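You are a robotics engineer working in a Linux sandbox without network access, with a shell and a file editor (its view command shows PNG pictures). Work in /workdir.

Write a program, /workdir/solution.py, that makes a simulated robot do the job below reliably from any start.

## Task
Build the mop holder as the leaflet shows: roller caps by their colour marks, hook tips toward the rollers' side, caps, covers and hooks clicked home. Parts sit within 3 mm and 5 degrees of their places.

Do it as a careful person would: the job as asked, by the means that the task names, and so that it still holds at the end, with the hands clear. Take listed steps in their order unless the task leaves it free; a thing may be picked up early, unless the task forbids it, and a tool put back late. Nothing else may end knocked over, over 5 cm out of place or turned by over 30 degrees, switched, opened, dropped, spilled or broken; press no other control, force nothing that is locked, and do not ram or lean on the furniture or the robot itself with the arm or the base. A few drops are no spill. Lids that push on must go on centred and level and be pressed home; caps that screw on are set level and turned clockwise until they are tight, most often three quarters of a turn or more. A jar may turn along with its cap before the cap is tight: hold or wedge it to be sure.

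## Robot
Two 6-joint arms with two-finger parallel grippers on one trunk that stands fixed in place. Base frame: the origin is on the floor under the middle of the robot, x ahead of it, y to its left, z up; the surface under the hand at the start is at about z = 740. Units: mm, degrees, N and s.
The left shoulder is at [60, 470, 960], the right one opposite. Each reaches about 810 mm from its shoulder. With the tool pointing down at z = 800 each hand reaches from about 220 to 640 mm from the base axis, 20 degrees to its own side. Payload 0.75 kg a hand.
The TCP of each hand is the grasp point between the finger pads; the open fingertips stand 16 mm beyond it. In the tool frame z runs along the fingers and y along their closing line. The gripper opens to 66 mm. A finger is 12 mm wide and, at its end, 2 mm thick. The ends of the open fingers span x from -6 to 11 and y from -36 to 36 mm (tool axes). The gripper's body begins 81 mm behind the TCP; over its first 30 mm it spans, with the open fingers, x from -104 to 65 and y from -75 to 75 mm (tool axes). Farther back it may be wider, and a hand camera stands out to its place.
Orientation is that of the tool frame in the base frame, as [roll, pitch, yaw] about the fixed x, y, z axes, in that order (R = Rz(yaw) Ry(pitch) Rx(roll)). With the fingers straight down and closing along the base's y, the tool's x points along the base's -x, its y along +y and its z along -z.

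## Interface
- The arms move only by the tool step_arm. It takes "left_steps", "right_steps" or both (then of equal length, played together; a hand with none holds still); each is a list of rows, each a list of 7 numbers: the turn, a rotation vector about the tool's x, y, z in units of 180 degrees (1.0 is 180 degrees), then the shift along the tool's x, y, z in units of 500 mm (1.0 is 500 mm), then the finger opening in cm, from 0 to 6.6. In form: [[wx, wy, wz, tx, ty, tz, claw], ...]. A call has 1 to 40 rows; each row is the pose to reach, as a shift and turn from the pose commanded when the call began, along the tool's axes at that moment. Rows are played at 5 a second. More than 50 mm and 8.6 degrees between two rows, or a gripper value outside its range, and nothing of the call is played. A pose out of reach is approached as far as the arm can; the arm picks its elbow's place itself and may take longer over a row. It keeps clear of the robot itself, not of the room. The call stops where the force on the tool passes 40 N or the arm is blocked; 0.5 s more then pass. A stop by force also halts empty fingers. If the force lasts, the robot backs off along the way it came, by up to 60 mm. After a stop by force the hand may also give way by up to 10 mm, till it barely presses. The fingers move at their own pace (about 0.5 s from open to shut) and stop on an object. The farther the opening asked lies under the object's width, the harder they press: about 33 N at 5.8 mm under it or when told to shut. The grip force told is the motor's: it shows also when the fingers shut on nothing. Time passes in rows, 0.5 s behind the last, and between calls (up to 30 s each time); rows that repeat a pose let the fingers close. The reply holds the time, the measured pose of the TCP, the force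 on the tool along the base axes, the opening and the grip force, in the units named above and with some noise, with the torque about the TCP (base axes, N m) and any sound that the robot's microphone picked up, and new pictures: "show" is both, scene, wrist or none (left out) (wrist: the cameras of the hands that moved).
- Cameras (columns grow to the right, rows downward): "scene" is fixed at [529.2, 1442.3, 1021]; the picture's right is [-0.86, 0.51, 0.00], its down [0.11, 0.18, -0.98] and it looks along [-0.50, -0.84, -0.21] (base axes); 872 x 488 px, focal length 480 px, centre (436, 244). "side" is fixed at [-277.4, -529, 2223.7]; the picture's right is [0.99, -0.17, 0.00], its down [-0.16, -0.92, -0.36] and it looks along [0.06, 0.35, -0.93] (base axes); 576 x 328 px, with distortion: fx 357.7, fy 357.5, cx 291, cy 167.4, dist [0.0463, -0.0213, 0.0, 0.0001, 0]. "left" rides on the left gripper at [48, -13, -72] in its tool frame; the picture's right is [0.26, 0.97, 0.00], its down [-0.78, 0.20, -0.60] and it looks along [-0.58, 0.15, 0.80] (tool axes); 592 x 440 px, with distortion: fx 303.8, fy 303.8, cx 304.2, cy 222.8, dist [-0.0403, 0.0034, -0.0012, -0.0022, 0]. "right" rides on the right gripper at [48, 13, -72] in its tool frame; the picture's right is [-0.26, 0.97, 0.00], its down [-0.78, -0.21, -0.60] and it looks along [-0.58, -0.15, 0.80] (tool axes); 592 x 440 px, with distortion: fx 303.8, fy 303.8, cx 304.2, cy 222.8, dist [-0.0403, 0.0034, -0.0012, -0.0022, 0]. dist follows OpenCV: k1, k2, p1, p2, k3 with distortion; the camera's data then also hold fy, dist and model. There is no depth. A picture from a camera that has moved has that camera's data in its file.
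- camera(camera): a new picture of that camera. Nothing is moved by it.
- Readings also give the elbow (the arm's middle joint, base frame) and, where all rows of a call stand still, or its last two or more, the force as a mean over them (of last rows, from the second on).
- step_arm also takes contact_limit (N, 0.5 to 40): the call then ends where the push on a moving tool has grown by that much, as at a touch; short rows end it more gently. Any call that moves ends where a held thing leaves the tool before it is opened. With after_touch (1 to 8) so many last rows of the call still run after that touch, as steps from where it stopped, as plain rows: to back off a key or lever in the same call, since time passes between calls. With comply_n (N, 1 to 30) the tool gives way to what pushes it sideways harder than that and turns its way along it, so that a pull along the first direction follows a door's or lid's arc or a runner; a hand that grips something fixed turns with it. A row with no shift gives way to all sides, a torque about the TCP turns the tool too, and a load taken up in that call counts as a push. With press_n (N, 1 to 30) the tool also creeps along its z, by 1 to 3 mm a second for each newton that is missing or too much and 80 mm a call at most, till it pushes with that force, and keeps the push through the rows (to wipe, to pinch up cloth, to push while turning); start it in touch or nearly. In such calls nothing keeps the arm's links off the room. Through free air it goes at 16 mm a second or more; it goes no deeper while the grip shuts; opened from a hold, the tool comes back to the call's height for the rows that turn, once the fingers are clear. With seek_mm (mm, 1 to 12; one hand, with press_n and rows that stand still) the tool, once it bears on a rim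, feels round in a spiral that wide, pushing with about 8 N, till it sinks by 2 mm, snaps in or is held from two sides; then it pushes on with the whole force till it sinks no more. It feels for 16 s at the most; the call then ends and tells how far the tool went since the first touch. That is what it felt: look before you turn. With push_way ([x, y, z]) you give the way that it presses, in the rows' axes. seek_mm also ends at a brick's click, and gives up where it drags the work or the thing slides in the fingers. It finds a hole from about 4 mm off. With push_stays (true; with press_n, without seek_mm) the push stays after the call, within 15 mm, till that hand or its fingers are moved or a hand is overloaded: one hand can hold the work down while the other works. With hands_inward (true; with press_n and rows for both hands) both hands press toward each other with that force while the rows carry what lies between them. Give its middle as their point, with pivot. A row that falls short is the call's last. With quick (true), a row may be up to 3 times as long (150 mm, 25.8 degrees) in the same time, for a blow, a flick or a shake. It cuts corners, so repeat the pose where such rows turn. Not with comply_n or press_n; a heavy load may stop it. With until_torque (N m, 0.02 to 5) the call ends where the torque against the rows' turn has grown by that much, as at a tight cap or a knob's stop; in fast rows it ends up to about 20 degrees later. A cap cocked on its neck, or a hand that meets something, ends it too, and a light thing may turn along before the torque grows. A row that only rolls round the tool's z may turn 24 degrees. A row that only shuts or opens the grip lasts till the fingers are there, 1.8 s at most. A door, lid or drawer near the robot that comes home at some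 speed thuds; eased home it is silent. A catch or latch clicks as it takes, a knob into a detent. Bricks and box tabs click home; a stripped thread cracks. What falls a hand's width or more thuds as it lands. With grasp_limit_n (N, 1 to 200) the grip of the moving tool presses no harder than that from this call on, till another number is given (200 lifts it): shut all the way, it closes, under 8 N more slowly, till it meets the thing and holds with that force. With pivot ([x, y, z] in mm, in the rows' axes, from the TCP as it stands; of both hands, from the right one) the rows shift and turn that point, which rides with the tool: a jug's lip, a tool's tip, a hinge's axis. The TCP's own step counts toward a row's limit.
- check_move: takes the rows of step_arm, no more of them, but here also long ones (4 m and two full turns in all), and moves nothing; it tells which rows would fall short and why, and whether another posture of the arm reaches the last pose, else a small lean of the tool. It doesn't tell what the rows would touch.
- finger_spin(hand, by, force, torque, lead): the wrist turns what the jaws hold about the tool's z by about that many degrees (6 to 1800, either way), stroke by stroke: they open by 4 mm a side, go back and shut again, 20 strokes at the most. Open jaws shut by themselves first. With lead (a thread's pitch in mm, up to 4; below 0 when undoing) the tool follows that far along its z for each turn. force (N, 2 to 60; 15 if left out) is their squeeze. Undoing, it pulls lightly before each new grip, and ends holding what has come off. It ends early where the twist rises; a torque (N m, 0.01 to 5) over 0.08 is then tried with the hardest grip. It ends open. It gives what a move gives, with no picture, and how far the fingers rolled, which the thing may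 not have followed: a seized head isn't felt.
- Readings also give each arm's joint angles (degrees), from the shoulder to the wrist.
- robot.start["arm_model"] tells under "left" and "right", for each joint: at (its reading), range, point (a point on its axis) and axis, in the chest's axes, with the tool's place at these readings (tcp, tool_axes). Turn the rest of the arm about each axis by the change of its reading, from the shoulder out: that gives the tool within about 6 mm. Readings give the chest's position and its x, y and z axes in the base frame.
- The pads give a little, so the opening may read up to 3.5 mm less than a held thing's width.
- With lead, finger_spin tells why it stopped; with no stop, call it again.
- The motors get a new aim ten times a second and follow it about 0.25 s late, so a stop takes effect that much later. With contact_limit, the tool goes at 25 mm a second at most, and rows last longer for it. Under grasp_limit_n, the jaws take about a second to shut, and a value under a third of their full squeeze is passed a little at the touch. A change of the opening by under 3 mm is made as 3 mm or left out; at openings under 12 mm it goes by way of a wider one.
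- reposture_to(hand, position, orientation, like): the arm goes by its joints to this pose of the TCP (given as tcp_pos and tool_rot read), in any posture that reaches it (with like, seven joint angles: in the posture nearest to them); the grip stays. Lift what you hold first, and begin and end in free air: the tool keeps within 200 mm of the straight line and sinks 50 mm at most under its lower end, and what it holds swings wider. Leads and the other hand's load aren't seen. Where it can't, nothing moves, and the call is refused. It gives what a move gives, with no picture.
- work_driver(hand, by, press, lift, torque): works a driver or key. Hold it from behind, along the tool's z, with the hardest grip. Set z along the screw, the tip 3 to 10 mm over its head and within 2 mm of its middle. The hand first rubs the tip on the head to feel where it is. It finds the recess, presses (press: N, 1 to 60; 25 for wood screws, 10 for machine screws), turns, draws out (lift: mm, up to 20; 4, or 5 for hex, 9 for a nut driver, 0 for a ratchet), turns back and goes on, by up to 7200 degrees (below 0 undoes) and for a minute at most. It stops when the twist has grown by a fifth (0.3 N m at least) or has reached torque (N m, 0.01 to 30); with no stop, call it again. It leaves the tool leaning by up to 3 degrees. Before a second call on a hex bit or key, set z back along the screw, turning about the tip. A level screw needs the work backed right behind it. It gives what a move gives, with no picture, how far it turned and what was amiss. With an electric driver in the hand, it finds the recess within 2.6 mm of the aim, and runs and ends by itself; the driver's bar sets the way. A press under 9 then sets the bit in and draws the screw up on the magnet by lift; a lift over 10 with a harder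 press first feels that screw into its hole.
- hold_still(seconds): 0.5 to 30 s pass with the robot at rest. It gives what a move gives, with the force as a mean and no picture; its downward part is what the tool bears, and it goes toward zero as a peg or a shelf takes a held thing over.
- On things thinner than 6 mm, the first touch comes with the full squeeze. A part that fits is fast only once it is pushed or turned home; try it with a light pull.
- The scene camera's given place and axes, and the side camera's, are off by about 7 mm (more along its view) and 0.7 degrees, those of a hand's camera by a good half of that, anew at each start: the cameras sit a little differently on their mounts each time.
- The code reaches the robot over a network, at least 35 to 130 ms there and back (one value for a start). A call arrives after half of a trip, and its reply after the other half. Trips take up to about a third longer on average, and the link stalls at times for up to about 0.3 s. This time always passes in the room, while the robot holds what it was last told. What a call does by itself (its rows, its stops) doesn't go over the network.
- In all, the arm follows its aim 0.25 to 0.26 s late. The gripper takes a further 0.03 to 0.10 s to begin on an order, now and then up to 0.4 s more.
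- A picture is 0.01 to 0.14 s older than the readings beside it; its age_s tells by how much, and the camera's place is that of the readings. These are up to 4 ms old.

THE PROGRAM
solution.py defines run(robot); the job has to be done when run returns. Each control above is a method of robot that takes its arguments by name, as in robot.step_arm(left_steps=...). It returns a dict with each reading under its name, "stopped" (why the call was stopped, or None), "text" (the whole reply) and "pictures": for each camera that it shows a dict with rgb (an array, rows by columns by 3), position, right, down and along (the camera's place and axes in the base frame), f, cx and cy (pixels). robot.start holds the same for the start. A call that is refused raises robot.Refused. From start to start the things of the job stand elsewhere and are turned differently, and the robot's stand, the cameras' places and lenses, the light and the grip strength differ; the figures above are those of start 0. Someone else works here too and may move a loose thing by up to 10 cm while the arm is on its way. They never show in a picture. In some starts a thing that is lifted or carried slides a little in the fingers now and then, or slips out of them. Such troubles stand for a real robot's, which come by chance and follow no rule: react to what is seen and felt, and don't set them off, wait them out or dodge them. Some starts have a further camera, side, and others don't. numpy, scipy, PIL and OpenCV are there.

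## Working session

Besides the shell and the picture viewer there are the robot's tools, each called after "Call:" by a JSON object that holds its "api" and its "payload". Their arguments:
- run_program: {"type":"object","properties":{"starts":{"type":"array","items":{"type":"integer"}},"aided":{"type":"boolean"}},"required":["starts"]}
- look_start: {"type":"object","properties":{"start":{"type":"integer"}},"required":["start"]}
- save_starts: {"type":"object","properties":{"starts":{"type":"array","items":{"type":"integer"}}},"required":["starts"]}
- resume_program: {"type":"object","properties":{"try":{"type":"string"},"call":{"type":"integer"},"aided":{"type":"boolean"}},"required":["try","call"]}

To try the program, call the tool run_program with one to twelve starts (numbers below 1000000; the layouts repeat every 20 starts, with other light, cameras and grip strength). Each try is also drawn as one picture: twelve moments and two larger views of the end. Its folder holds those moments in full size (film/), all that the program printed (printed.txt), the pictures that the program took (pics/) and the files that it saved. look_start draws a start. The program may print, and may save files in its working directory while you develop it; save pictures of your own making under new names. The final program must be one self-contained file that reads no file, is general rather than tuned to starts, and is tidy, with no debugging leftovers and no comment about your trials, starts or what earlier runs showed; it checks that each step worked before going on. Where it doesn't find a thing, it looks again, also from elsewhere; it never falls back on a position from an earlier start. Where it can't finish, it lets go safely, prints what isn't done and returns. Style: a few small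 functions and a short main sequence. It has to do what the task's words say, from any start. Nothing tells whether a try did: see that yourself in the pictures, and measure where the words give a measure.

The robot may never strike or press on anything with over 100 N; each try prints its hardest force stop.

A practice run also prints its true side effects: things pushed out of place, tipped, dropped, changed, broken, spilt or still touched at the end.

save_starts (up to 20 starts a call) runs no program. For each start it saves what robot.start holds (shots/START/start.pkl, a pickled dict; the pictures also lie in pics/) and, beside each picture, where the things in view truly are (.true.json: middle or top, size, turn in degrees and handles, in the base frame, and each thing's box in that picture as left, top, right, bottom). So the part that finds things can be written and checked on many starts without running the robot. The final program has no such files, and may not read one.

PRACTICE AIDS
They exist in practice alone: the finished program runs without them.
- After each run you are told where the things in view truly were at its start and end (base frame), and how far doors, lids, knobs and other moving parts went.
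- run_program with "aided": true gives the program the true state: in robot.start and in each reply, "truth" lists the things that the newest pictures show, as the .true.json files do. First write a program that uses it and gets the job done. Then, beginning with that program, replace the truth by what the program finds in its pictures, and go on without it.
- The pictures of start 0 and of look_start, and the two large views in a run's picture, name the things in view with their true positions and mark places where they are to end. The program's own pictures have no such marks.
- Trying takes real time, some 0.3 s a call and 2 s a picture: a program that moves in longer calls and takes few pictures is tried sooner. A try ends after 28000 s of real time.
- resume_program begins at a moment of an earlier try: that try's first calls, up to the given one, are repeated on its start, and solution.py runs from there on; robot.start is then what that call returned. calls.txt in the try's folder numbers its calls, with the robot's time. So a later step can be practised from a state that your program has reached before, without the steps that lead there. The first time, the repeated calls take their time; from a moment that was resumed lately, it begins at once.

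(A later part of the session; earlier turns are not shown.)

```bash
cd /workdir && sed -n 225,312p job.py; cat /tmp/perch.py
```

```text
    kind, stops = part.kind, stopovers(bench, terrain, part.kind, spots, seat)

    def tipped(grip):
        return [(tilted(kind, stop, grip, -angle * np.sign(grip[2, 0])), further + abs(angle) / 3)
                for stop, further in stops for angle in (18, 26)]
    lying = grounded(kind, frame(part.pose[:3, :3]))
    turned = [(flat(*spots[-1], yaw) @ lying, 150 + abs(wrap(yaw + np.degrees(np.arctan2(*lying[1::-1, 2])))) / 10)
              for yaw in range(0, 360, 30)]
    return cheapest([*carries(bench, terrain, part, tipped, (-56, -48, 60, 68)),
                     *carries(bench, terrain, part, lambda grip: turned, (-100, -90, -80, 80, 90, 100))])


def strokes(kind, spot):
    """A cap's poses as it is turned over at a spot: almost on its side, on its side, and almost upright."""
    return [grounded(kind, spot @ shift(x, 0, 0) @ turn(1, angle)) for x, angle in ((0, 108), (-4, 90), (-4, 18))]


def lay_down(bench, terrain, part, arm):
    """The carry that tips a cap from its head onto its side, or else takes it as it is to a roomy place."""
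    kind, home, (regrip,) = part.kind, home_spot(bench, terrain, arm.sign), grips(part.kind, [60])
    ways = [strokes(kind, flat(*home, yaw)) for yaw in range(0, 360, 15)]
    tipped = [(way[0], 40 + effort(arm, terrain, way[1] @ regrip, WIDTHS[kind] + SPARE)) for way in ways]
    as_it_is = [(grounded(kind, flat(*home, yaw) @ turn(1, 180)), 150) for yaw in range(0, 360, 30)]
    moves = [*carries(bench, terrain, part, lambda grip: tipped, [150]),
             *carries(bench, terrain, part, lambda grip: as_it_is, (160, 170, 180, 190))]
    return cheapest(move for move in moves if move.arm is arm)


def plan_move(bench, part, seat):
    """The next carry that brings a part nearer to its seat: there, to the other hand, or onto its foot."""
    terrain = bench.terrain(part)
    if inverted(part.pose):
        return cheapest(lay_down(bench, terrain, part, arm) for arm in bench.arms)
    move = direct(bench, terrain, part, seat) if upright(part.pose) else Move()
    if move.cost < 22:
        return move
    reach = [norm(GRID - shoulder[:2], axis=2) for shoulder in SHOULDERS.values()]
    shared = free_spot(bench, terrain, np.maximum(*reach), 36 if part.kind == 'hook' else 28)
    if not upright(part.pose):
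        return stand_up(bench, terrain, part, [shared, home_spot(bench, terrain, np.sign(part.pose[1, 3]))], seat)
    stops = [(stop, further) for stop, further in stopovers(bench, terrain, part.kind, [shared], seat) if further < 80]
    return cheapest([move, *carries(bench, terrain, part, lambda grip: stops)])


# ---------------------------------------------------------------- handling

def last_look(bench, move):
    """Looks at the part from close by; returns it and the hand's pose on it, if it still lies as planned."""
    arm, hand = move.arm, move.start @ move.grip
    bench.loose.remove(move.part)
    bench.notice(bench.look_at(arm, move.part.middle(), 150, heading_of(hand), min(round(lean_of(hand)), 20)))
    for part in bench.loose:
        for pose in twins(part.kind, part.pose) if part.kind == move.part.kind else ():
            change = untwist(inv(pose) @ move.start)
            if norm(change[:3]) < 10 and norm(change[3:]) < 12:
                return part, pose @ move.grip
    say('   not there')  #D
    return None, hand


def close_on(arm, kind, goal):
    """Lowers the open fingers round a part and shuts them, higher up if a tray's rim is in their way."""
    for lift in (0, 4, 7):
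        if arm.glide(above(goal, lift + 1), 6):
            arm.settle(above(goal, lift), 1, 1.2, 2)
        miss = tip(arm.pose()) - tip(goal)
        say('   pick', miss, 'RAISED' * bool(lift))  #D
        if norm(miss[:2]) < 4 and miss[2] < lift + 4.6:
            excess = arm.grip(0) + 1 - WIDTHS[kind]
            say('   excess', float(excess))  #D
            if not 2.2 <= excess < 6:
                return abs(excess) < 2.2
            arm.grip(WIDTHS[kind] + SPARE)
        elif kind != 'hook' or miss[2] > 11:  # better tried from another side
            break
    return False


def pick(bench, move):
    """Grips the part where a last look shows it; tells whether the hand now holds it."""
    arm, kind = move.arm, move.part.kind
    part, goal = last_look(bench, move)
    if part:
        ready = above(goal @ shift(0, 0, -22), 8)
        bench.travel(arm, ready, WIDTHS[kind] + SPARE)
        arm.settle(ready, 1.2, 6, 2)
        if close_on(arm, kind, goal):
            bench.loose.remove(part)


def run(robot):
    robot = Rec(robot)
    bench = Bench(robot)
    seat, real = SEATS[0], thread
    side = 1 if robot.start['right_tcp_pos'][2] * 10 % 2 < 1 else -1
    def label(name):
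        t = [t for t in robot.truth if t['name'] == 'spirit level']
        say('LABEL', name, [(x['centre'], x['tilt']) for x in t])
    try:
        prepare(bench)
        for name, off in (('normal', None), ('end+', (2.8, 0)), ('end-', (-2.8, 0)), ('biased', None), ('side', (0, 2.4 * side)),
                          ('after1', None), ('after2', None)):
            def fake(arm, goal, depth):
                if name == 'biased':
                    return real(arm, goal @ shift(0, 1.2 * side, 3.5), depth)
                if off is None:
                    return real(arm, goal, depth)
                goal = goal @ shift(*off, 0)
                foot, hand = arm.load.pose[:3, 3], goal @ inv(arm.load.pose)
                arm.glide(above(hand, depth + 7), 3)
                arm.settle(above(hand, depth + 6), 1.5, 3, 1, foot)
                lower(arm, foot, goal[:3, 3], depth)
                return True
            globals()['thread'] = fake
            for _ in range(3):
                move = choose(bench, seat)
                if carry(bench, move, seat):
                    break
            list(sightings(bench, move.arm, seat, 10))
            label(name)
            bench.fallen.add('level')
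            point = (bench.plate() @ seat.pose)[:3, 3]
            bench.notice(bench.look_at(move.arm, point, 200, move.arm.heading(point), -15))
            bench.misses.clear()
            if not any(p.kind == 'level' for p in bench.loose):
                say('LABEL lost')
                break
    except Stuck as e:
        say('LABEL stuck', e)
    finally:
        dump()
    for arm in bench.arms:
        withdraw(bench, arm)
```

```bash
cd /workdir && cat find.py; cat build.py
```

```text
from core import *  #X

# ---------------------------------------------------------------- finding loose parts

CORNER, CELLS = np.array([160, -740]), (620, 1440)
GRID = np.stack(np.meshgrid(*map(np.arange, CELLS), indexing='ij'), -1) + CORNER
SIGHT = 754.0
YAWS = dict(hook=range(0, 360, 15), level=range(0, 180, 15))
LYING = {kind: [shift(0, 0, WIDTHS[kind] / 2) @ turn(1, 90)] for kind in ('roller', 'hook', *MARKS)}
LYING['hook'] += [LYING['hook'][0] @ turn(2, angle) for angle in (90, 180, 270)]


def paint(image, points, value, corner=CORNER):
    """Fills the convex hull of table points in a map of one pixel a millimetre."""
    hull = cv2.convexHull(np.round((points[:, :2] - corner)[:, ::-1] * 8).astype(np.int32))
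    return cv2.fillConvexPoly(image, hull, value, shift=3)


def upright(pose):
    return pose[2, 2] > .9


def inverted(pose):
    return pose[2, 2] < -.9


def square(size):
    return np.ones((size, size), np.uint8)


def disc(size):
    return cv2.getStructuringElement(cv2.MORPH_ELLIPSE, (size, size))


class Plan:
    """A picture laid flat on the table, one pixel a millimetre, with a mask for each look."""

    def __init__(self, view, fallen=()):
        self.view, self.camera, self.fallen = view, view.camera(), fallen
        self.tried = []  #D
        uv = view.project(apply(inv(self.camera), np.dstack([GRID, np.full(CELLS, SIGHT)])[::4, ::4] + [1.5, 1.5, 0]))
        uv = cv2.resize(uv.astype(np.float32), CELLS[::-1])
        self.seen = cv2.remap(np.uint8(~view.hidden), uv, None, cv2.INTER_NEAREST) > 0
        self.seen &= norm(GRID - self.camera[:2, 3], axis=2) < max(1.5 * (self.camera[2, 3] - SIGHT), 190)
        rgb = cv2.remap(view.smooth, uv, None, cv2.INTER_LINEAR) + 8
        tint = np.log(rgb[..., ::2] / rgb[..., 1:2]) - view.arm.cast
        self.masks, cool, grey = colours(tint), cv2.blur(tint[..., 1] - tint[..., 0], (3, 3)), rgb.mean(2) * self.seen
        light = cv2.morphologyEx(rgb.mean(2), cv2.MORPH_OPEN, square(13)) * self.seen
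        light = cv2.morphologyEx(light, cv2.MORPH_CLOSE, square(41))
        halfway = np.clip(cv2.morphologyEx(cool, cv2.MORPH_OPEN, square(41)) / 2 + .09, -.08, .2)
        shade = grey / (light + 1)
        self.masks['slate'] = (cool - halfway > (shade - .6) / 2.5) & (shade < .8) & (cool < .45) & (tint[..., 0] > -.2)
        grey = cv2.morphologyEx(grey, cv2.MORPH_CLOSE, disc(9)) + 300 * ~self.seen
        self.masks['chrome'] = (grey > 1.15 * cv2.morphologyEx(grey, cv2.MORPH_OPEN, disc(33))) & (abs(cool) < .14)

    def shadow(self, points):
        """Where points show in the plan."""
        eye = self.camera[:3, 3]
        return eye + (points - eye) * (SIGHT - eye[2]) / np.minimum(points[:, 2:] - eye[2], -1)

    def draw(self, image, pose, shape, value, corner=CORNER):
        for _, points in shape:
            paint(image, self.shadow(apply(pose, points)), value, corner)
        return image

    def shows(self, part):
        """Whether a part is in view with a margin all round."""
        area = cv2.dilate(self.draw(np.zeros(CELLS, np.uint8), part.pose, HULLS[part.kind], 1), disc(7)) > 0
        return area.any() and self.seen[area].mean() > .97

    def match(self, mask, cell, kind, floor):
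        """The resting poses of a kind that best cover the mask near a cell."""
        patch = cv2.getRectSubPix(mask, (141, 141), tuple(map(float, cell[::-1])))
        middle = GRID[cell]
        for rest in [np.eye(4)] + LYING.get(kind, []) * (kind in ('hook', *self.fallen)):
            scored = []
            for yaw in YAWS.get(kind, [0] if upright(rest) else YAWS['level']):
                pose = flat(*middle, floor, yaw) @ rest
                pose = shift(*middle - self.shadow(apply(pose, [(0, 0, 8)]))[0, :2], 0) @ pose
                template = self.draw(np.zeros((121, 121), np.float32), pose, SHAPES[kind], 1, middle - 60)
                _, score, _, at = cv2.minMaxLoc(cv2.matchTemplate(patch, template, cv2.TM_CCORR))
                scored.append((score, shift(at[1] - 10, at[0] - 10, 0) @ pose))
            yield from (pose for _, pose in sorted(scored, key=lambda pair: -pair[0])[:5 if upright(rest) else 2])

    def trace(self, mask, kind, pose):
        """Fits a part's outline from a rough pose, and scores how well it covers the mask."""
        cov = axes_cov(pose, 2, 2, 1, .3, .3, 8 * (kind in YAWS or not upright(pose)) + .1)
        fit = self.view.fit(inv(self.camera) @ pose, SHAPES[kind], cov, (4, 3, 2, 2), step=2)
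        part = Part(kind, self.camera @ fit.pose)
        inside = mask[self.draw(np.zeros(CELLS, np.uint8), part.pose, SHAPES[kind], 1) > 0]
        part.fit, part.fill, part.score = fit, inside.mean(), inside.sum() * (.5 + fit.share)
        part.score *= 1 + .1 * upright(pose)
        return part

    def convinces(self, part, look, floor):
        """Whether a part meets its edges, fills its outline and stands out; one fallen on the plate may lie askew."""
        if floor == PLATE_TOP:
            return part.kind in self.fallen and part.fill > .6
        area = self.draw(np.zeros(CELLS, np.uint8), part.pose, SHAPES[part.kind], 1)
        ring = cv2.dilate(area, disc(17)) > cv2.dilate(area, disc(7))
        spill = (self.masks[look] * self.seen + .5 * ~self.seen)[ring].mean()
        return part.fit.share > .5 and part.fit.share + part.fill - spill > 1.27

    def hollow(self, part):
        """Whether a standing cap shows its dark hole, and so is on its head."""
        rings = self.view.project(apply(inv(self.camera) @ part.pose, lathe(0, 0, (2, CAP_TOP), (7.5, CAP_TOP))))
        light = cv2.remap(self.view.smooth, np.float32(rings).reshape(2, -1, 2), None, cv2.INTER_LINEAR).max(2)
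        part.hole = (np.median(light[0]) + .01) / (np.median(light[1]) + .01)  #D
        if part.hole < .85: say('   HOLE', '%.2f' % part.hole, self.shows(part))  #D
        return np.median(light[0]) < .75 * np.median(light[1]) and self.shows(part)

    def blobs(self, look, kinds, floor):
        """What the blobs of one look turn out to be: parts of the given kinds, or strays."""
        mask = self.seen * (np.clip(3 * cv2.blur(np.float32(self.masks[look]), (5, 5)), 0, 1) * 2 - 1)
        left = np.float32(self.masks[look] & self.seen)
        for _ in range(30):
            fill = cv2.blur(cv2.blur(left, (11, 11)), (7, 7)) * (floor > 0)
            cell = np.unravel_index(fill.argmax(), CELLS)
            if fill[cell] < .7:
                return
            cv2.circle(left, tuple(map(int, cell[::-1])), 12, 0, -1)
            part = max((self.trace(mask, kind, pose) for kind in kinds
                        for pose in self.match(mask, cell, kind, floor[cell])), key=lambda part: part.score)
            self.tried.append(part)  #D
            if self.convinces(part, look, floor[cell]):
                self.draw(left, part.pose, SHAPES[part.kind], 0)
                self.draw(mask, part.pose, SHAPES[part.kind], -1)
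                yield part
            elif look != 'chrome' and fill[cell] > .85:
                yield Part('stray', shift(*GRID[cell], floor[cell]))

    def parts(self, floor, kinds):
        """The parts of these kinds, and the strays, that rest where the floor's height is known."""
        looks = {kind: SHAPES[kind][0][0] for kind in kinds}
        things = [thing for look in dict.fromkeys(looks.values())
                  for thing in self.blobs(look, [kind for kind in looks if looks[kind] == look], floor)]
        found = [thing for thing in things if thing.kind != 'stray']
        for part in found:
            if part.kind in MARKS and upright(part.pose) and self.hollow(part):
                part.pose = part.pose @ shift(0, 0, CAP_TOP) @ turn(1, 180)
        return found + [thing for thing in things if all(norm(thing.middle() - part.middle()) > 18 for part in found)]


def find_tray(plan):
    """The pose of the khaki tray in a plan."""
    mask = cv2.morphologyEx(np.uint8(plan.masks['khaki'] & plan.seen), cv2.MORPH_OPEN, disc(5))
    for contour in cv2.findContours(mask, cv2.RETR_EXTERNAL, cv2.CHAIN_APPROX_SIMPLE)[0]:
        middle, size, angle = cv2.minAreaRect(np.float32(contour[:, 0, ::-1] + CORNER))
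        if abs(max(size) - 300) < 25 and abs(min(size) - 168) < 20:
            return flat(*middle, TABLE, (angle + 90 * (size[0] < size[1]) + 90) % 180 - 90)
import sys,re
final=len(sys.argv)>1
out=[]
for f in ('core.py','find.py','job.py'):
    L=[l for l in open(f).read().split('\n') if not l.endswith('#X') and not (final and l.endswith('#D'))]
    out.append('\n'.join(L).strip('\n'))
open('solution.py','w').write('\n\n\n'.join(out)+'\n')
compile(open('solution.py').read(),'solution.py','exec')
```

```bash
cd /workdir && sed -n 1,330p core.py
```

```text
"""Builds the mop holder: level, rollers, roller caps, hooks and covers, in the leaflet's order.

The hand cameras fit models of the plate and the parts to the edges in their pictures; the same fits teach the
program each arm's errors. Every part is looked at before it is gripped, again in the fingers over its seat, then
lowered by feel and, if it is a push fit, pressed till it is heard to click. Units are mm, degrees and N.
"""
from contextlib import suppress
from functools import lru_cache
from itertools import combinations, cycle, product

import cv2
import numpy as np
from numpy.linalg import inv, norm
from scipy.spatial.transform import Rotation
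import sys; sys.path.insert(0, '/workdir'); from dbg import *  #D

# ---------------------------------------------------------------- geometry

TABLE, TRAY_FLOOR, PLATE_TOP = 740.0, 744.0, 752.0


def frame(rot=np.eye(3), pos=(0, 0, 0)):
    m = np.eye(4)
    m[:3, :3], m[:3, 3] = rot, pos
    return m


def shift(x, y, z):
    return frame(pos=(x, y, z))


def turn(axis, degrees):
    c, s = np.cos(np.radians(degrees)), np.sin(np.radians(degrees))
    i, j = (axis + 1) % 3, (axis + 2) % 3
    m = np.eye(4)
    m[i, i], m[i, j], m[j, i], m[j, j] = c, -s, s, c
    return m


def flat(x, y, z, yaw=0.0):
    return shift(x, y, z) @ turn(2, yaw)


def yaw_of(m):
    return np.degrees(np.arctan2(m[1, 0], m[0, 0]))


def wrap(degrees):
    return (degrees + 180) % 360 - 180


def twist(x):
    """The frame for a shift (mm) and a rotation vector (degrees)."""
    return frame(cv2.Rodrigues(np.radians(x[3:]))[0], x[:3])


def untwist(m):
    return np.r_[m[:3, 3], Rotation.from_matrix(m[:3, :3]).as_rotvec(degrees=True)]


def apply(m, points):
    return np.asarray(points, float) @ m[:3, :3].T + m[:3, 3]


def spread(*sigmas):
    return np.diag(np.square(sigmas, dtype=float))


def axes_cov(pose, *sigmas):
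    """Errors given along and about the outer axes, as a covariance in the pose's own."""
    axes = np.kron(np.eye(2), pose[:3, :3])
    return axes.T @ spread(*sigmas) @ axes


# ---------------------------------------------------------------- shapes
# A shape is a list of convex solids, each a look and its corner points.

BRIGHT, DARK = (.33, .34, .33), (-.33, -.34, -.33)
LOOKS = dict(white=[BRIGHT] * 2, black=[DARK] * 2, chrome=[BRIGHT, DARK], slate=[(-1.1, -.1, .85), (-.2, -.2, -.2)],
             red=[(1, -.5, -.5)] * 2, green=[(-1, 1, -.15)] * 2, blue=[(-.8, -.2, 1)] * 2, lime=[(.4, .6, -1)] * 2)
TOPS = dict(dome=LOOKS['white'], lid=LOOKS['slate'])  # these also show against the solid that they top


def lathe(u, v, *rings):
    a = np.linspace(0, 2 * np.pi, 28, endpoint=False)
    return np.vstack([np.c_[u + r * np.cos(a), v + r * np.sin(a), np.full(len(a), z)] for r, z in rings])


def block(u, v, *layers):
    return np.array([(u + i * a / 2, v + j * b / 2, z) for a, b, z in layers for i in (-1, 1) for j in (-1, 1)])


def moved(m, shape):
    return [(look, apply(m, points)) for look, points in shape]


AXLES = [(u, 12) for u in (-140, -90, -25, 25, 90, 140)]
STUDS = [(u, -28) for u in (-172.5, -57.5, 57.5, 172.5)]
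BOSSES = [(-205, 12), (205, 12)]
CRADLE = (57.5, 24)
CAP_TOP = 15.2
MARKS = dict(red=(-115, -28), blue=(0, -28), green=(115, -28))
PLATE = ([(colour, block(*at, (36, 8, .1))) for colour, at in MARKS.items()]
         + [('white', block(0, 41.15, (390, 2, .1)))]
         + [('white', lathe(*at, (5.05, 0), (5.05, 23.9), (4.6, 24.4))) for at in AXLES]
         + [('white', lathe(*at, (3.55, 24.4), (3.55, 32.3), (2.85, 33))) for at in AXLES]
         + [('white', block(*at, (9.7, 9.7, 0), (9.7, 9.7, 9.5), (8.7, 8.7, 10))) for at in STUDS]
         + [('white', lathe(*at, (6, 0), (6, 7), (5.5, 7.5))) for at in BOSSES]
         + [('black', block(CRADLE[0] + u, CRADLE[1] + v, (a, b, 0), (a, b, 4))) for s in (-1, 1)
            for u, v, a, b in ((17.6 * s, 0, 2, 17.2), (14 * s, 7.6, 9, 2), (14 * s, -7.6, 9, 2))])


def stem():
    """The hook's bent stem, as short tubes between rings."""
    bends = [shift(0, 4.2, 30.5) @ turn(0, -angle) @ shift(0, -7.1, 0) for angle in (0, 36, 71.5)]
    rings = [apply(m, lathe(0, 0, (3.05, 0))) for m in [shift(0, -2.9, 14), *bends, bends[-1] @ shift(0, 0, 10.8)]]
    return [('slate', np.vstack(pair)) for pair in zip(rings, rings[1:])]


SHAPES = dict(
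    roller=[('slate', lathe(0, 0, (13.87, 0), (13.87, 23.7)))],
    level=[('lime', block(0, 0, (31.6, 11.7, 0), (31.6, 11.7, 14.3)))],
    hook=[('slate', block(0, 0, (20, 20, 0), (20.9, 20.9, .8), (20.9, 20.9, 14.3), (20, 20, 15.1)))] + stem(),
    cover=[('chrome', lathe(0, 0, (14.05, 10.9), (9.8, 13.8), (4.2, 16)))],
    **{colour: [(colour, lathe(0, 0, (10.4, 0), (10.85, 1), (10.85, 13.2), (9.6, CAP_TOP)))] for colour in MARKS})
HULLS = dict(SHAPES, stray=[(None, lathe(0, 0, (12, 0), (12, 28)))],
             hook=SHAPES['hook'][:1] + [('lid', block(0, 0, (20.9, 20.9, 14.3), (20, 20, 15.1)))] + stem(),
             cover=[('white', lathe(0, 0, (14, 0), (14, 10.9))), ('dome', SHAPES['cover'][0][1])])
WIDTHS = dict(roller=27.8, level=11.8, hook=21, cover=28, red=21.7, blue=21.7, green=21.7)
MIDDLES = dict(roller=12.5, level=9, hook=8, cover=7, red=8, blue=8, green=8)

PAD_X, TIP_Z = 3.7, 17.0
TIP = np.array([PAD_X, 0, TIP_Z])
FINGER = np.array([(8.7, .1, 17.1), (-1.3, .1, 17.1), (8.7, 1.9, 17.1), (-1.3, 1.9, 17.1),
                   (20, 4.4, -30), (-17.5, 4.4, -30), (18.3, 21.7, -30), (-17.5, 21.7, -30)])
KNUCKLE = np.array([(x, y, z) for x, z in ((19, -30), (29, -42), (32, -55), (-20, -30), (-20, -60)) for y in (3, 30)])


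def fingers(opening, solid=FINGER):
    return [('black', (solid + [0, opening / 2, 0]) * [1, side, 1]) for side in (-1, 1)]


class Part:
    def __init__(self, kind, pose):
        self.kind, self.pose, self.sure = kind, pose, True
        self.fit, self.fill = Fit(pose), 0  #D

    def middle(self):
        return apply(self.pose, (0, 0, 8))

    def points(self):
        return apply(self.pose, np.vstack([points for _, points in HULLS[self.kind]]))


class Dropped(Exception):
    """A part has left the fingers."""


class Stuck(Exception):
    """The job can't go on."""


# ---------------------------------------------------------------- pictures

def colours(tint):
    """Masks for the colours, from the logarithms of red and of blue over green."""
    red, blue = tint[..., 0], tint[..., 1]
    return dict(red=(red > .45) & (blue > -red / 2), green=(red < -.3) & (blue < -.1), blue=blue - red > .55,
                lime=(blue < -.55) & (abs(red + .08) < .12), khaki=(abs(blue + .26) < .15) & (abs(red - .09) < .1))


class View:
    """One picture of a hand's camera."""

    def __init__(self, picture):
        self.rgb = picture['rgb']
        self.smooth = cv2.GaussianBlur(self.rgb.astype(np.float32), (0, 0), .7)
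        self.tint = np.log((self.smooth[..., ::2] + 8) / (self.smooth[..., 1:2] + 8))
        self.f, self.centre = picture['f'], np.array([picture['cx'], picture['cy']])
        self.dist = np.array(picture.get('dist', np.zeros(5)))
        self.size = np.array(self.rgb.shape[1::-1])
        self.hidden = np.zeros(self.rgb.shape[:2], bool)

    def camera(self):
        return self.arm.pose(self.q) @ self.arm.mount

    def ground(self, uv, z):
        """The points at height z that these pixels show."""
        camera = self.camera()
        rays = self.ray(uv) @ camera[:3, :3].T
        return camera[:3, 3] + rays * (z - camera[2, 3]) / np.minimum(rays[..., 2:], -.05)

    def patches(self, mask, z):
        """The patches of a mask as rectangles on a level plane: middle, length, width and heading."""
        for contour in cv2.findContours(mask.astype(np.uint8), cv2.RETR_EXTERNAL, cv2.CHAIN_APPROX_SIMPLE)[0]:
            if cv2.contourArea(contour) > 20:
                middle, (a, b), angle = cv2.minAreaRect(self.ground(contour[:, 0], z)[:, :2].astype(np.float32))
                yield np.array(middle), max(a, b), min(a, b), angle + 90 * (a < b)

    def pixels(self, n):
        x, y = n[..., 0], n[..., 1]
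        k1, k2, p1, p2 = self.dist[:4]
        r = x * x + y * y
        k = 1 + k1 * r + k2 * r * r
        return np.stack([x * k + 2 * p1 * x * y + p2 * (r + 2 * x * x),
                         y * k + p1 * (r + 2 * y * y) + 2 * p2 * x * y], -1) * self.f + self.centre

    def project(self, points):
        return self.pixels(np.clip(points[..., :2] / np.maximum(points[..., 2:], 1), -2.5, 2.5))

    def ray(self, uv):
        n = aim = (np.asarray(uv, float) - self.centre) / self.f
        for _ in range(5):
            n = n + aim - (self.pixels(n) - self.centre) / self.f
        return np.concatenate([n, np.ones_like(n[..., :1])], -1)

    def cover(self, pose, shape, margin=0):
        """The pixels that a shape takes up, given its pose in the camera's frame."""
        mask = np.zeros(self.hidden.shape, np.uint8)
        for _, points in shape:
            rim = self.rim(pose, points, 8)
            if rim is not None and len(rim[0]) > 2:
                polygon = [np.round(rim[1]).astype(np.int32)]
                cv2.fillPoly(mask, polygon, 1)
                if margin:
                    cv2.polylines(mask, polygon, True, 1, 2 * margin)
        return mask > 0

    def rim(self, pose, points, step):
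        """Samples of a convex solid's outline: its points, their pixels and outward normals."""
        seen = apply(pose, points)
        if seen[:, 2].min() < 3:
            return None
        n = seen[:, :2] / seen[:, 2:]
        if (n.min(0) > (1.15, .85)).any() or (n.max(0) < (-1.15, -.85)).any():
            return None
        a = cv2.convexHull(n.astype(np.float32), returnPoints=False)[:, 0]
        b = np.roll(a, -1)
        edge = n[b] - n[a]
        length = norm(edge, axis=1) + 1e-9
        ends = np.r_[0, np.cumsum(length)]
        s = np.arange(step / 2, ends[-1] * self.f, step) / self.f
        k = np.searchsorted(ends, s) - 1
        t = ((s - ends[k]) / length[k])[:, None]
        a, b = a[k], b[k]
        w = t / seen[b, 2:] / (t / seen[b, 2:] + (1 - t) / seen[a, 2:])
        return (points[a] * (1 - w) + points[b] * w, self.pixels(np.clip(n[a] + edge[k] * t, -1.3, 1.3)),
                edge[k, ::-1] * [1, -1] / length[k, None])

    def outline(self, pose, shape, hidden, step=4):
        """The outline samples of a shape that can be seen, with the colour weights of their edges."""
        rims = [(look, rim) for look, points in shape
                if (rim := self.rim(pose, points, step)) is not None and len(rim[0]) > 2]
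        out = [(np.zeros((0, 3)), np.zeros((0, 2)), np.zeros((0, 2)), np.zeros((0, 2, 3)))]
        owners = np.zeros(hidden.shape, np.uint8)
        polygons = [[np.round(rim[1]).astype(np.int32)] for _, rim in rims]
        first, last = owners, owners.copy()
        for k in range(len(rims)):
            cv2.fillPoly(last, polygons[k], k + 1)
            cv2.fillPoly(first, polygons[-1 - k], len(rims) - k)
        for k, (look, (points, uv, normal)) in enumerate(rims):
            if look is None:
                continue
            ok = (uv > 3).all(1) & (uv < self.size - 4).all(1)
            for reach in (0, 2):
                x, y = np.clip(np.round(uv + reach * normal).astype(int), 0, self.size - 1).T
                ok &= ~hidden[y, x] & (last[y, x] <= k + 1) & (np.isin(first[y, x], (0, k + 1)) | (look in TOPS))
            out.append((points[ok], uv[ok], normal[ok], np.tile({**LOOKS, **TOPS}[look], (ok.sum(), 1, 1))))
        return [np.concatenate(column) for column in zip(*out)]

    def edges(self, uv, normal, weights, reach):
        """For each sample, how far outward the best edge lies and how strong it is."""
        s = np.arange(-reach - 1, reach + 1.01, .5)
        at = (uv[:, None] + normal[:, None] * s[None, :, None]).astype(np.float32)
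        line = cv2.remap(self.smooth, at[..., 0], at[..., 1], cv2.INTER_LINEAR, borderMode=cv2.BORDER_REPLICATE)
        fall, s = np.einsum('ijk,ilk->ijl', line[:, :-2] - line[:, 2:], weights).max(2), s[1:-1]
        k = np.argmax((fall * np.exp(-.5 * (s / reach) ** 2))[:, 1:-1], 1) + 1
        a, b, c = (fall[np.arange(len(k)), k + i] for i in (-1, 0, 1))
        return s[k] + .5 * np.clip(.5 * (a - c) / np.minimum(a - 2 * b + c, -1e-3), -1, 1), b

    def fit(self, pose, shape, cov, reaches=(12, 8, 5, 3, 2), hidden=None, step=4):
        """Draws a shape's outline onto the picture's edges, from a pose known as well as cov says."""
        hidden = self.hidden if hidden is None else hidden
        fit, prior = Fit(pose), inv(cov)
        for reach in reaches:
            points, uv, normal, weights = self.outline(fit.pose, shape, hidden, step)
            if len(uv) < 8:
                return Fit(pose)
            gap, strength = self.edges(uv, normal, weights, reach)
            seen = apply(fit.pose, points)
            slope = np.c_[normal, -(normal * seen[:, :2]).sum(1) / seen[:, 2]] * self.f / seen[:, 2:]
            slope = slope @ fit.pose[:3, :3]
            jac = np.c_[slope, np.radians(np.cross(points, slope))]
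            so_far, x = untwist(inv(pose) @ fit.pose), np.zeros(6)
            for width in reach * np.array([1, .7, .5, .35, .3, .3]):
                trust = np.clip(strength / 5, 0, 1) ** 2 / (1 + ((gap - jac @ x) / width) ** 2) ** 2
                fit.info = jac.T @ (jac * trust[:, None])
                x = np.linalg.solve(fit.info + prior, jac.T @ (trust * gap) - prior @ so_far)
            fit.pose = fit.pose @ twist(x)
            good = (strength > 2.5) & (abs(gap - jac @ x) < np.hypot(1.1, .55 * self.f / seen[:, 2]))
            fit.hits, fit.share = good.sum(), good.mean()
            fit.dbg = (uv, normal, gap - jac @ x, strength, good)  #D
        return fit


class Fit:
    """A fitted pose, the information on it, and the number and share of outline samples that met an edge."""

    def __init__(self, pose):
        self.pose, self.info, self.hits, self.share = pose, np.zeros((6, 6)), 0, 0.0

    def merit(self):
        return self.hits * self.share


# ---------------------------------------------------------------- kinematics

SHOULDERS = dict(left=np.array([60, 470, 960.]), right=np.array([60, -470, 960.]))
JOINT_AXES = (2, 1, 1, 2, 1, 2)
LINKS = [shift(0, 0, 0), shift(59.5, 0, 300), shift(0, 0, 200), shift(0, 0, 100), shift(0, 0, 199.8), shift(0, 0, 0)]
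STIFFNESS = np.array([3.6, 3.6, 3.6, 2.3, 2.3, 1])
SLACK = np.array([.12, .15, .3, .2, .2, .15])
LOWEST, HIGHEST = np.array([-120, -60, 30, -120, 15, -170]), np.array([120, 67, 165, 120, 120, 170])


def forward(side, q):
    m = shift(*SHOULDERS[side])
    for axis, angle, link in zip(JOINT_AXES, q, LINKS):
        m = m @ turn(axis, angle) @ link
    return m
```

```bash
cd /workdir && sed -n 330,653p core.py
```

```text
    return m


def inverse(side, m):
    wrist = m[:3, 3] - 199.8 * m[:3, 2] - SHOULDERS[side]
    upper, crank = np.hypot(59.5, 300), np.arctan2(59.5, 300)
    bend = np.arccos(np.clip((wrist @ wrist - upper ** 2 - 300 ** 2) / (600 * upper), -1, 1))
    lift = np.arctan2(norm(wrist[:2]), wrist[2]) - np.arctan2(300 * np.sin(bend), upper + 300 * np.cos(bend))
    q = np.degrees([np.arctan2(wrist[1], wrist[0]), lift - crank, bend + crank])
    w = (turn(2, q[0]) @ turn(1, q[1] + q[2]))[:3, :3].T @ m[:3, :3]
    return np.r_[q, np.degrees([np.arctan2(w[1, 2], w[0, 2]), np.arccos(np.clip(w[2, 2], -1, 1)),
                                np.arctan2(w[2, 1], -w[2, 0])])]


def hand_at(point, yaw, lean=0.0):
    """The hand's pose with the middle of its fingertips at a point; it leans toward the heading yaw."""
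    return flat(*point, yaw) @ turn(1, 180 - lean) @ shift(*-TIP)


def heading_of(hand):
    return wrap(yaw_of(hand @ turn(2, 90)) - 90)


def lean_of(hand):
    return np.degrees(np.arctan2(-hand[2, 0], -hand[2, 2]))


def tip(hand):
    return apply(hand, TIP)


def above(pose, mm):
    return shift(0, 0, mm) @ pose


def jacobian(side, q):
    """The TCP's shift (mm) and turn (degrees) for a degree of each joint."""
    m = forward(side, q)
    steps = np.array([untwist(inv(m) @ forward(side, q + .01 * unit)) / .01 for unit in np.eye(6)])
    return (steps.reshape(6, 2, 3) @ m[:3, :3].T).reshape(6, 6).T


def dead_band(q):
    """How far each joint rests beyond its command after a rising and after a falling move."""
    reach = 306 * np.sin(np.radians(q[1] + 11.2)) + 300 * np.sin(np.radians(q[1] + q[2]))
    return (np.array([-.15, reach / 1150, -.15, -.15, -.15, -.2]),
            np.array([.15, .63 + reach / 240, .55, .15, .25, .2]))


def between(a, b, step=20):
    """Poses along the straight way from a to b, without a."""
    way = untwist(inv(a) @ b)
    n = int(max(norm(way[:3]) / step, norm(way[3:]) / 7)) + 1
    return [a @ twist(way * k / n) for k in range(1, n + 1)]


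class Arm:
    """One arm, moved in true coordinates: its joint errors, camera mount and friction are allowed for."""

    ERRORS = [1, 1, 1, 2, 2, 2] + [.2, .2, .2, .5, .5, .3] + [.7, .7, .7, .3, .3, .3] + [2]

    def __init__(self, robot, side):
        self.robot, self.side, self.claw, self.clicks = robot, side, 66.0, 0
        self.sign = np.sign(SHOULDERS[side][1])
        self.errors = np.zeros(len(self.ERRORS))
        self.note(robot.start)
        self.command, self.bias, self.sense, self.load = self.read.copy(), np.zeros(6), np.zeros(6), None
        picture = robot.start['pictures'][side]
        given = frame(np.c_[picture['right'], picture['down'], picture['along']], picture['position'])
        self.mount = twist(untwist(inv(self.read) @ given))
        self.cast = np.median(View(picture).tint, (0, 1))
        self.resync()

    def note(self, reply):
        self.reply, self.width = reply, reply[self.side + '_gripper_width']
        self.clicks += 'snap' in str(reply.get('heard'))
        if reply.get('heard'): say('   heard', reply['heard'])  #D
        rot = Rotation.from_euler('xyz', reply[self.side + '_tool_rot'], degrees=True)
        self.read = frame(rot.as_matrix(), reply[self.side + '_tcp_pos'])
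        self.q = inverse(self.side, self.read)

    def joint_errors(self, q, errors):
        return errors[:6] + errors[6:12] * np.sin(np.radians(q - [0, 35, 80, 0, 60, 0]))

    def pose(self, q=None, errors=None):
        """Where the hand truly is at these joint readings."""
        q, errors = self.q if q is None else q, self.errors if errors is None else errors
        return shift(0, 0, errors[18]) @ forward(self.side, q + self.joint_errors(q, errors)) @ twist(errors[12:18])

    def joints(self, pose):
        """The joint readings at which the hand truly has this pose."""
        true = inverse(self.side, shift(0, 0, -self.errors[18]) @ pose @ inv(twist(self.errors[12:18])))
        return true - self.joint_errors(true - self.errors[:6], self.errors)

    def play(self, commands, claw=None, **options):
        """Sends commanded poses as rows, forty to a call."""
        self.claw = self.claw if claw is None else float(np.clip(claw, 0, 66))
        poses = []
        for command in commands:
            poses += between((poses or [self.command])[-1], command, 46)
        for k in range(0, len(poses), 40):
            steps = [untwist(inv(self.command) @ pose) for pose in poses[k:k + 40]]
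            rows = [[*(s[3:] / 180), *(s[:3] / 500), self.claw / 10] for s in steps]
            self.note(self.robot.step_arm(**{self.side + '_steps': rows}, **options))
            self.command = poses[k:k + 40][-1]
            if stopped := self.reply['stopped'] or 'out of reach' in self.reply['text']:
                say('STOPPED', self.side, self.reply['stopped'], tip(self.pose()))  #D
                self.resync()
            if self.load and self.width < WIDTHS[self.load.kind] - 5:
                self.load = None
                raise Dropped
            if stopped:
                return False
        return True

    def resync(self):
        """Gives the arm an absolute command, so that the steps that follow start from a known one."""
        self.command, self.sense = forward(self.side, self.q - np.mean(dead_band(self.q), 0) - self.bias), np.zeros(6)
        angles = Rotation.from_matrix(self.command[:3, :3]).as_euler('xyz', degrees=True)
        self.note(self.robot.reposture_to(hand=self.side, position=self.command[:3, 3].tolist(),
                                          orientation=angles.tolist(), like=self.reply[self.side + '_joint angles']))

    def room(self, pose):
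        """By how many degrees the joints stay within their useful range at this pose."""
        q = self.joints(pose)
        return min((q - LOWEST).min(), (HIGHEST - q).min())

    def follow(self, path, claw=None, **options):
        """Leads the joints along a path of readings, each commanded to the edge of its dead band."""
        commands, last, sense = [], self.q, np.zeros(6)
        lag = self.q - inverse(self.side, self.command) - self.bias
        for q in path:
            rising, falling = dead_band(q)
            moves = abs(q - last) > .015
            sense = np.where(moves, np.sign(q - last), sense)
            lag = np.where(sense > 0, rising, np.where(sense < 0, falling, lag))
            commands.append(forward(self.side, q - lag - self.bias))
            last = np.where(moves, q, last)
        before, self.sense = self.q, np.where(sense, sense, self.sense)
        if not self.play(commands, claw, **options):
            return False
        went = (sense != 0) & (abs(self.q - before) > .15)
        self.bias = np.clip(self.bias + went * .5 * np.clip(self.q - path[-1], -1, 1), -2, 2)
        return True

    def glide(self, goal, step=20, claw=None):
        """Moves the hand along a straight line."""
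        return self.go(between(self.pose(), goal, step), claw)

    def arc(self, a, b):
        """Poses from a to b for long ways: the fingertips go straight, and the hand turns as the joints do."""
        qa, qb = self.joints(a), self.joints(b)
        n = int(max(norm(tip(b) - tip(a)) / 35, norm((qb - qa)[3:] - [0, 0, (qb - qa)[0]]) / 6.5, 1)) + 1
        poses = [self.pose(qa + (qb - qa) * k / n) for k in range(n + 1)]
        return [shift(*tip(a) + (tip(b) - tip(a)) * k / n - tip(pose)) @ pose for k, pose in enumerate(poses)]

    def go(self, poses, claw=None):
        return self.follow([self.joints(pose) for pose in poses], claw)

    def settle(self, goal, side, height, angle, point=TIP):
        """Corrects the hand, three times at most, till a point of it and its attitude are within these limits."""
        def miss(q):
            pose = self.pose(q)
            rot = Rotation.from_matrix(goal[:3, :3] @ pose[:3, :3].T).as_rotvec(degrees=True)
            return np.r_[apply(goal, point) - apply(pose, point), rot] / [side, side, height, angle, angle, angle]
        for _ in range(3):
            e = miss(self.q)
            if max(norm(e[:2]), abs(e[2]), norm(e[3:])) < 1:
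                break
            jac = np.array([(e - miss(self.q + .01 * unit)) / .01 for unit in np.eye(6)]).T
            step = np.linalg.solve(jac.T @ jac + np.diag([3, 3, 1, .1, .1, .1]) * min(1, 4 / norm(e) ** 2), jac.T @ e)
            if not self.follow([self.q + step / max(1, abs(step).max() / 3)]):
                break

    def inch(self, point, step):
        """Moves a point of the hand a short step by shoulder and wrist; the other joints rest in their slack."""
        at = apply(self.pose(), point)
        jac = np.array([apply(self.pose(self.q + .01 * unit), point) - at for unit in np.eye(6)]).T / .01
        turns = np.zeros(6)
        turns[[1, 3, 4]] = np.linalg.solve(jac[:, [1, 3, 4]], step)
        if turns[1] < .05:
            turns[[1, 3, 4]] = 0, *np.linalg.solve(jac[:2, 3:5], step[:2])
        sense, command = np.sign(turns) * (abs(turns) > .05), inverse(self.side, self.command)
        if sense[1]:
            command[1] = max(command[1], (self.q - dead_band(self.q)[0] - self.bias)[1] - .3)
        turns, self.sense = turns * abs(sense) + (sense - self.sense) * SLACK, sense
        self.play([forward(self.side, command + turns)])

    def wiggle(self, degrees):
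        """Leads the fingertips once round a small circle with the wrist."""
        middle = inverse(self.side, self.command)
        angles = np.linspace(0, 2.5 * np.pi, 16)
        turns = [(0, 0, 0, np.cos(a) / np.sin(np.radians(middle[4])), np.sin(a), 0) for a in angles] + [np.zeros(6)] * 2
        self.play([forward(self.side, middle + degrees * np.array(t)) for t in turns])

    def push(self, goal, force, rows=4):
        """Commands a pose and, beyond it, the give of each joint under a downward force at the fingertips."""
        q = self.joints(goal)
        arm = goal[:3, :3] @ TIP
        jac = jacobian(self.side, q)
        torque = -force * (np.degrees(jac[2]) + np.cross(jac[3:].T, arm)[:, 2]) / 1000
        rising, falling = dead_band(q)
        lag = (rising + falling) / 2 + (rising - falling) / 2 * np.clip(torque * 3, -1, 1)
        start, end = inverse(self.side, self.command), q - lag - self.bias + torque / STIFFNESS
        return self.play([forward(self.side, start + (end - start) * min(k / rows, 1)) for k in range(1, rows + 2)])

    def grip(self, opening):
        self.play([self.command] * 2, opening)
        return self.width

    def look(self):
        return self.view(self.robot.camera(camera=self.side)['pictures'][self.side])

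    def view(self, picture):
        view = View(picture)
        view.q, view.arm, view.opening = self.q, self, self.width
        view.hidden = view.cover(inv(self.mount), fingers(self.width) + fingers(self.width, KNUCKLE), 4)
        for side in np.s_[:, :100], np.s_[:, -100:]:  # the gripper's body fills the lower corners
            view.hidden[side] = np.maximum.accumulate(view.hidden[side])
        if self.load:
            self.see_load(view)
            view.hidden |= view.cover(inv(self.mount) @ self.load.pose, HULLS[self.load.kind], 4)
        return view

    def see_load(self, view):
        """Finds how the held part sits in the fingers: near where it was, slid down, or a hook another way round."""
        held, shape = self.load.pose, HULLS[self.load.kind]
        axes = np.kron(np.eye(2), held[:3, :3])  #D
        down = -self.pose()[2, :3] * (1, 0, 1)
        guesses = [shift(*down * mm) @ held for mm in (0, 2.5, 5, 7.5)]
        guesses += [held @ turn(2, angle) for angle in (90, 180, 270) if self.load.kind == 'hook']
        fits = [view.fit(inv(self.mount) @ guess, shape, axes_cov(guess, 1.2, .4, .6, .3, .4, .3), (6, 4, 3, 2), step=3)
                for guess in guesses]
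        fit = max(fits, key=lambda fit: fit.share + .15 * (fit is fits[0]))
        say('   in hand', fit.hits, *['%.2f' % f.share for f in fits], axes @ untwist(inv(held) @ self.mount @ fit.pose), 'SLID' if fit is not fits[0] else ''); note(view, fit, held=held, kind=self.load.kind)  #D
        if fit.share > .6:
            self.load.pose = self.mount @ fit.pose

    def sight(self, point, distance, yaw, lean):
        """A pose from which the camera sees a point, leaning as little beyond lean as the reach allows."""
        for lean in range(lean, 60, 5):
            hand = hand_at((0, 0, 0), yaw, lean)
            hand = shift(*(point - apply(hand @ self.mount, (0, -.22 * distance, distance)))) @ hand
            if self.room(hand) > 4:
                return hand

    def heading(self, point):
        x, y = point[:2] - SHOULDERS[self.side][:2]
        return np.degrees(np.arctan2(y, x))

    def find_mount(self, view):
        """Finds the camera's place on the hand from the outline of the open fingertips."""
        hand = inv(self.mount)
        far = np.ones(view.hidden.shape, np.uint8)
        for pixel in view.project(apply(hand, [(PAD_X, y * view.opening / 2, TIP_Z) for y in (-1, 1)])):
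            cv2.circle(far, tuple(pixel.astype(int)), 120, 0, -1)
        fit = view.fit(hand, fingers(view.opening), spread(5, 5, 5, .15, .15, .15),
                       (36, 36, 28, 20, 14, 9, 6, 4, 3, 2), far > 0, 3)
        say(self.side, 'mount', '%.2f' % fit.share, inv(fit.pose)[:3, 3])  #D
        if fit.share > .75:
            self.mount = inv(fit.pose)
        return fit.share > .75


class Tracker:
    """What is known of the plate's place and, from every sight of it, of both arms' errors."""

    def __init__(self, robot):
        self.arms = [Arm(robot, side) for side in SHOULDERS]
        self.state = np.r_[np.zeros(2 * len(Arm.ERRORS)), 480, 0, -90]  # the first look goes straight ahead
        self.cov = spread(*Arm.ERRORS, *Arm.ERRORS, 50, 50, 10)
        self.placed = []

    def plate(self, state=None):
        x, y, yaw = (self.state if state is None else state)[-3:]
        return flat(x, y, PLATE_TOP, yaw)

    def errors_of(self, arm, state):
        return np.split(state[:-3], 2)[self.arms.index(arm)]

    def doubt_plate(self, mm):
        self.cov[-3:, -3:] += spread(mm, mm, mm / 4)

    def fit_plate(self, view, state, cov, reaches):
        def expected(s):
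            return inv(view.arm.pose(view.q, self.errors_of(view.arm, s)) @ view.arm.mount) @ self.plate(s)
        pose = expected(state)
        jac = np.array([untwist(inv(pose) @ expected(state + .01 * unit)) / .01 for unit in np.eye(len(state))]).T
        doubt = jac @ cov @ jac.T + spread(.3, .3, .3, .08, .08, .08)
        fit = view.fit(pose, PLATE + self.placed, doubt, reaches)
        gain = cov @ jac.T @ inv(doubt)
        fit.state = state + gain @ untwist(inv(pose) @ fit.pose)
        fit.cov = cov - gain @ (doubt - inv(inv(doubt) + fit.info / 2)) @ gain.T
        return fit

    def see_plate(self, view):
        """Fits the plate where it is thought to be, or else nearby or where its colour marks suggest."""
        fit = self.fit_plate(view, self.state, self.cov, (8, 5, 3, 2, 2))
        if fit.share < .85:
            cov = self.cov + spread(*np.zeros(len(self.state) - 3), 12, 12, 3)
            lengthwise = [self.state[-3:] + np.r_[mm * self.plate()[:2, 0], 0] for mm in (0, -12, 12)]
            other = max((self.fit_plate(view, np.r_[self.state[:-3], place], cov, (24, 16, 10, 6, 4, 3, 2))
                         for place in [*lengthwise, *plate_guesses(view)]), key=Fit.merit)
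            fit = other if other.merit() > 1.2 * fit.merit() else fit
        say('   plate', fit.hits, '%.2f' % fit.share, fit.state[-3:], fit.state[-3:] - self.state[-3:]); note(view, plate=(self.plate(), list(self.placed)))  #D
        note(view, fit)  #D
        if fit.share < .6 or fit.hits < 60:
            return None
        self.state, self.cov = fit.state, (fit.cov + fit.cov.T) / 2
        for arm in self.arms:
            arm.errors = self.errors_of(arm, self.state)
        return view.camera() @ fit.pose


def plate_guesses(view):
    """Places of the plate (x, y, yaw) that agree with two of its colour marks."""
    masks = colours(view.tint - view.arm.cast)
    marks = [(np.array(MARKS[colour]), middle) for colour in MARKS
             for middle, length, width, _ in view.patches(masks[colour] & ~view.hidden, PLATE_TOP)
             if 24 < length < 48 and 3 < width < 14]
    for (a, p), (b, q) in combinations(marks, 2):
        if .8 * norm(b - a) < norm(q - p) < 1.2 * norm(b - a):
            yaw = np.degrees(np.arctan2(*(q - p)[::-1]))
            yield [*((p + q) / 2 - turn(2, yaw)[:2, :2] @ (a + b) / 2), yaw]
```

```bash
cd /workdir && sed -n 303,385p job.py; cat sm.sh lg.sh; cat /tmp/lint.py | head -40; ls runs | tail -30
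```

```text
def pick(bench, move):
    """Grips the part where a last look shows it; tells whether the hand now holds it."""
    arm, kind = move.arm, move.part.kind
    part, goal = last_look(bench, move)
    if part:
        ready = above(goal @ shift(0, 0, -22), 8)
        bench.travel(arm, ready, WIDTHS[kind] + SPARE)
        arm.settle(ready, 1.2, 6, 2)
        if close_on(arm, kind, goal):
            bench.loose.remove(part)
            arm.load = Part(kind, twist(untwist(inv(arm.pose()) @ goal) * [1, 0, 1, 0, 1, 0]) @ inv(move.grip))
            return True
        say('   MISSED')  #D
        let_go(arm, WIDTHS[kind] + SPARE)
        bench.notice(arm.look())
    bench.misses.append(goal)
    return False


def let_go(arm, opening):
    """Opens the fingers a little, draws the hand back and opens it wide."""
    arm.load = None
    arm.grip(opening)
    arm.glide(above(arm.pose() @ shift(0, 0, -24), 26), 8)
    arm.grip(66)


def lower(arm, point, aim, depth=0):
    """Lowers a point of the hand toward the aim till it bears on something; returns the height that is left.

    Just over a rim that stands depth above the aim, it waits till the point is well centred.
    """
    ahead = waits = 0
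    miss = apply(arm.pose(), point) - aim
    while ahead < (3.5 if miss[2] < depth + 3 else 12) and miss[2] > -6 and arm.reply[arm.side + '_force'][2] < 26:
        gap = miss[2] - depth
        wait = depth and .2 < gap < 2.5 and norm(miss[:2]) > .4 and waits < 6
        drop = 0 if wait else np.clip(min(abs(gap) - 1.5, miss[2]), 1.3, 5)
        arm.inch(point, np.r_[np.clip(-miss[:2], -2.5, 2.5), -drop])
        before, miss = miss[2], apply(arm.pose(), point) - aim
        sunk, waits = before - miss[2], waits + wait
        ahead = np.clip(ahead + drop - sunk, 0, 1 if 0 < drop < 2 * sunk else 99)
        say('      lower', miss, ahead, arm.reply[arm.side + '_force'])  #D
    return miss[2]


def press(arm, forces):
    """Pushes down harder and harder where the hand is, till something clicks or gives way."""
    clicks, start = arm.clicks, arm.pose()
    for force in forces:
        sunk = tip(start)[2] - tip(arm.pose())[2]
        if arm.clicks > clicks or sunk > 2.5 or not arm.push(above(start, -sunk), force):
            break
        say('      push', force, tip(arm.pose()) - tip(start), arm.reply[arm.side + '_force'])  #D
    arm.push(arm.pose(), 0)


def set_down(bench, arm, end, last_try=False):
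    """Stands the held part at a free place, or elsewhere if it meets something there."""
    part = Part(arm.load.kind, end)
    if not last_try and any(norm(other.points() - part.middle(), axis=1).min() < 20 for other in bench.loose):
        return put_away(bench, arm)
    for attempt in range(2):
        bench.travel(arm, above(end @ inv(arm.load.pose), 14))
        if not attempt:
            arm.look()
    foot = arm.load.pose[:3, 3]
    height = lower(arm, foot, end[:3, 3])
    say('   down', height)  #D
    if height > 7 and not last_try:
        bench.loose.append(Part('stray', flat(*end[:3, 3])))
        arm.glide(above(arm.pose(), 15), 6)
        return put_away(bench, arm)
    let_go(arm, WIDTHS[part.kind] + SPARE)
    if end[2, 2] > .7:
        part.pose = flat(*end[:2, 3], part.points()[:, 2].min(), yaw_of(end))
    bench.loose.append(part)
    bench.notice(arm.look())


def put_away(bench, arm):
    """Stands the held part at a free place on the arm's own side."""
    terrain, load = bench.terrain(), arm.load
#!/bin/bash
# summary of a batch
for d in runs/$1_start*; do
echo "$(basename $d) res $(grep -c RESULT $d/log.txt) calls $(wc -l < $d/calls.txt) $(grep -o "BLOCKED\|PRESS HOME\|DROPPED\|STOPPED\|not there\|no move\|wiggle\|MISSED\|RAISED\|TWISTED" $d/log.txt | sort | uniq -c | awk '{n=$1;$1="";printf "%s=%s ",$0,n}') $(grep -h "Not done\|Error" $d/printed.txt | tr '\n' ';')"
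done
#!/bin/bash
# condensed log: lg.sh RUN [from] [to]
awk -v a=${2:-0} -v b=${3:-99999} '$1>=a && $1<=b' runs/$1/log.txt | cut -c1-${W:-200}
import ast,re,collections
src=open('/workdir/solution.py').read(); t=ast.parse(src)
words=collections.Counter(re.findall(r'[A-Za-z_]\w*',src))
for n in ast.walk(t):
    names=[]
    if isinstance(n,(ast.FunctionDef,ast.ClassDef)): names=[n.name]
    if isinstance(n,ast.Name) and isinstance(n.ctx,ast.Store): names=[n.id]
    if isinstance(n,ast.Attribute) and isinstance(n.ctx,ast.Store): names=[n.attr]
    if isinstance(n,ast.alias): names=[n.asname or n.name]
    for x in names:
        if words[x]<2 and x!='run': print('unused',x,n.lineno)
    if isinstance(n,ast.FunctionDef):
        loads={m.id for m in ast.walk(n) if isinstance(m,ast.Name) and isinstance(m.ctx,ast.Load)}
        for m in ast.walk(n):
            if isinstance(m,ast.Name) and isinstance(m.ctx,ast.Store) and m.id not in loads and m.id!='_': print('unused local',m.id,m.lineno)
        for a in n.args.args:
            if a.arg not in loads and a.arg!='self': print('unused arg',a.arg,n.lineno)
        if n.end_lineno-n.lineno>21: print('long',n.name,n.end_lineno-n.lineno+1)
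import builtins
defined={n.name for n in ast.walk(t) if isinstance(n,(ast.FunctionDef,ast.ClassDef))}|{n.id for n in ast.walk(t) if isinstance(n,ast.Name) and isinstance(n.ctx,ast.Store)}|{n.arg for n in ast.walk(t) if isinstance(n,ast.arg)}|{(n.asname or n.name) for n in ast.walk(t) if isinstance(n,ast.alias)}|{n.name for n in ast.walk(t) if isinstance(n,ast.ExceptHandler)}|set(dir(builtins))
for n in ast.walk(t):
    if isinstance(n,ast.Name) and n.id not in defined: print('undefined',n.id,n.lineno)
top={n.name for n in t.body if isinstance(n,(ast.FunctionDef,ast.ClassDef))}
for n in ast.walk(t):
    if isinstance(n,ast.Name) and isinstance(n.ctx,ast.Store) and n.id in top: print('shadows',n.id,n.lineno)
    if isinstance(n,ast.arg) and n.arg in top: print('shadows',n.arg,n.lineno)
for i,l in enumerate(src.split('\n'),1):
    if len(l)>120: print('wide',i,len(l))
print(src.count('\n'),'lines')
038_start1432
038_start1453
038_start1478
038_start1490
038_start1514
038_start1537
039_start1601
039_start1624
039_start1646
039_start1667
039_start1688
039_start1715
039_start1736
039_start1759
039_start1769
039_start1791
039_start1805
039_start1834
040_start1688
041_start1688
042_start1688
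042_start1805
043_start1624
043_start1688
043_start1805
043_start1834
044_start1624
044_start1688
044_start1805
044_start1834
```

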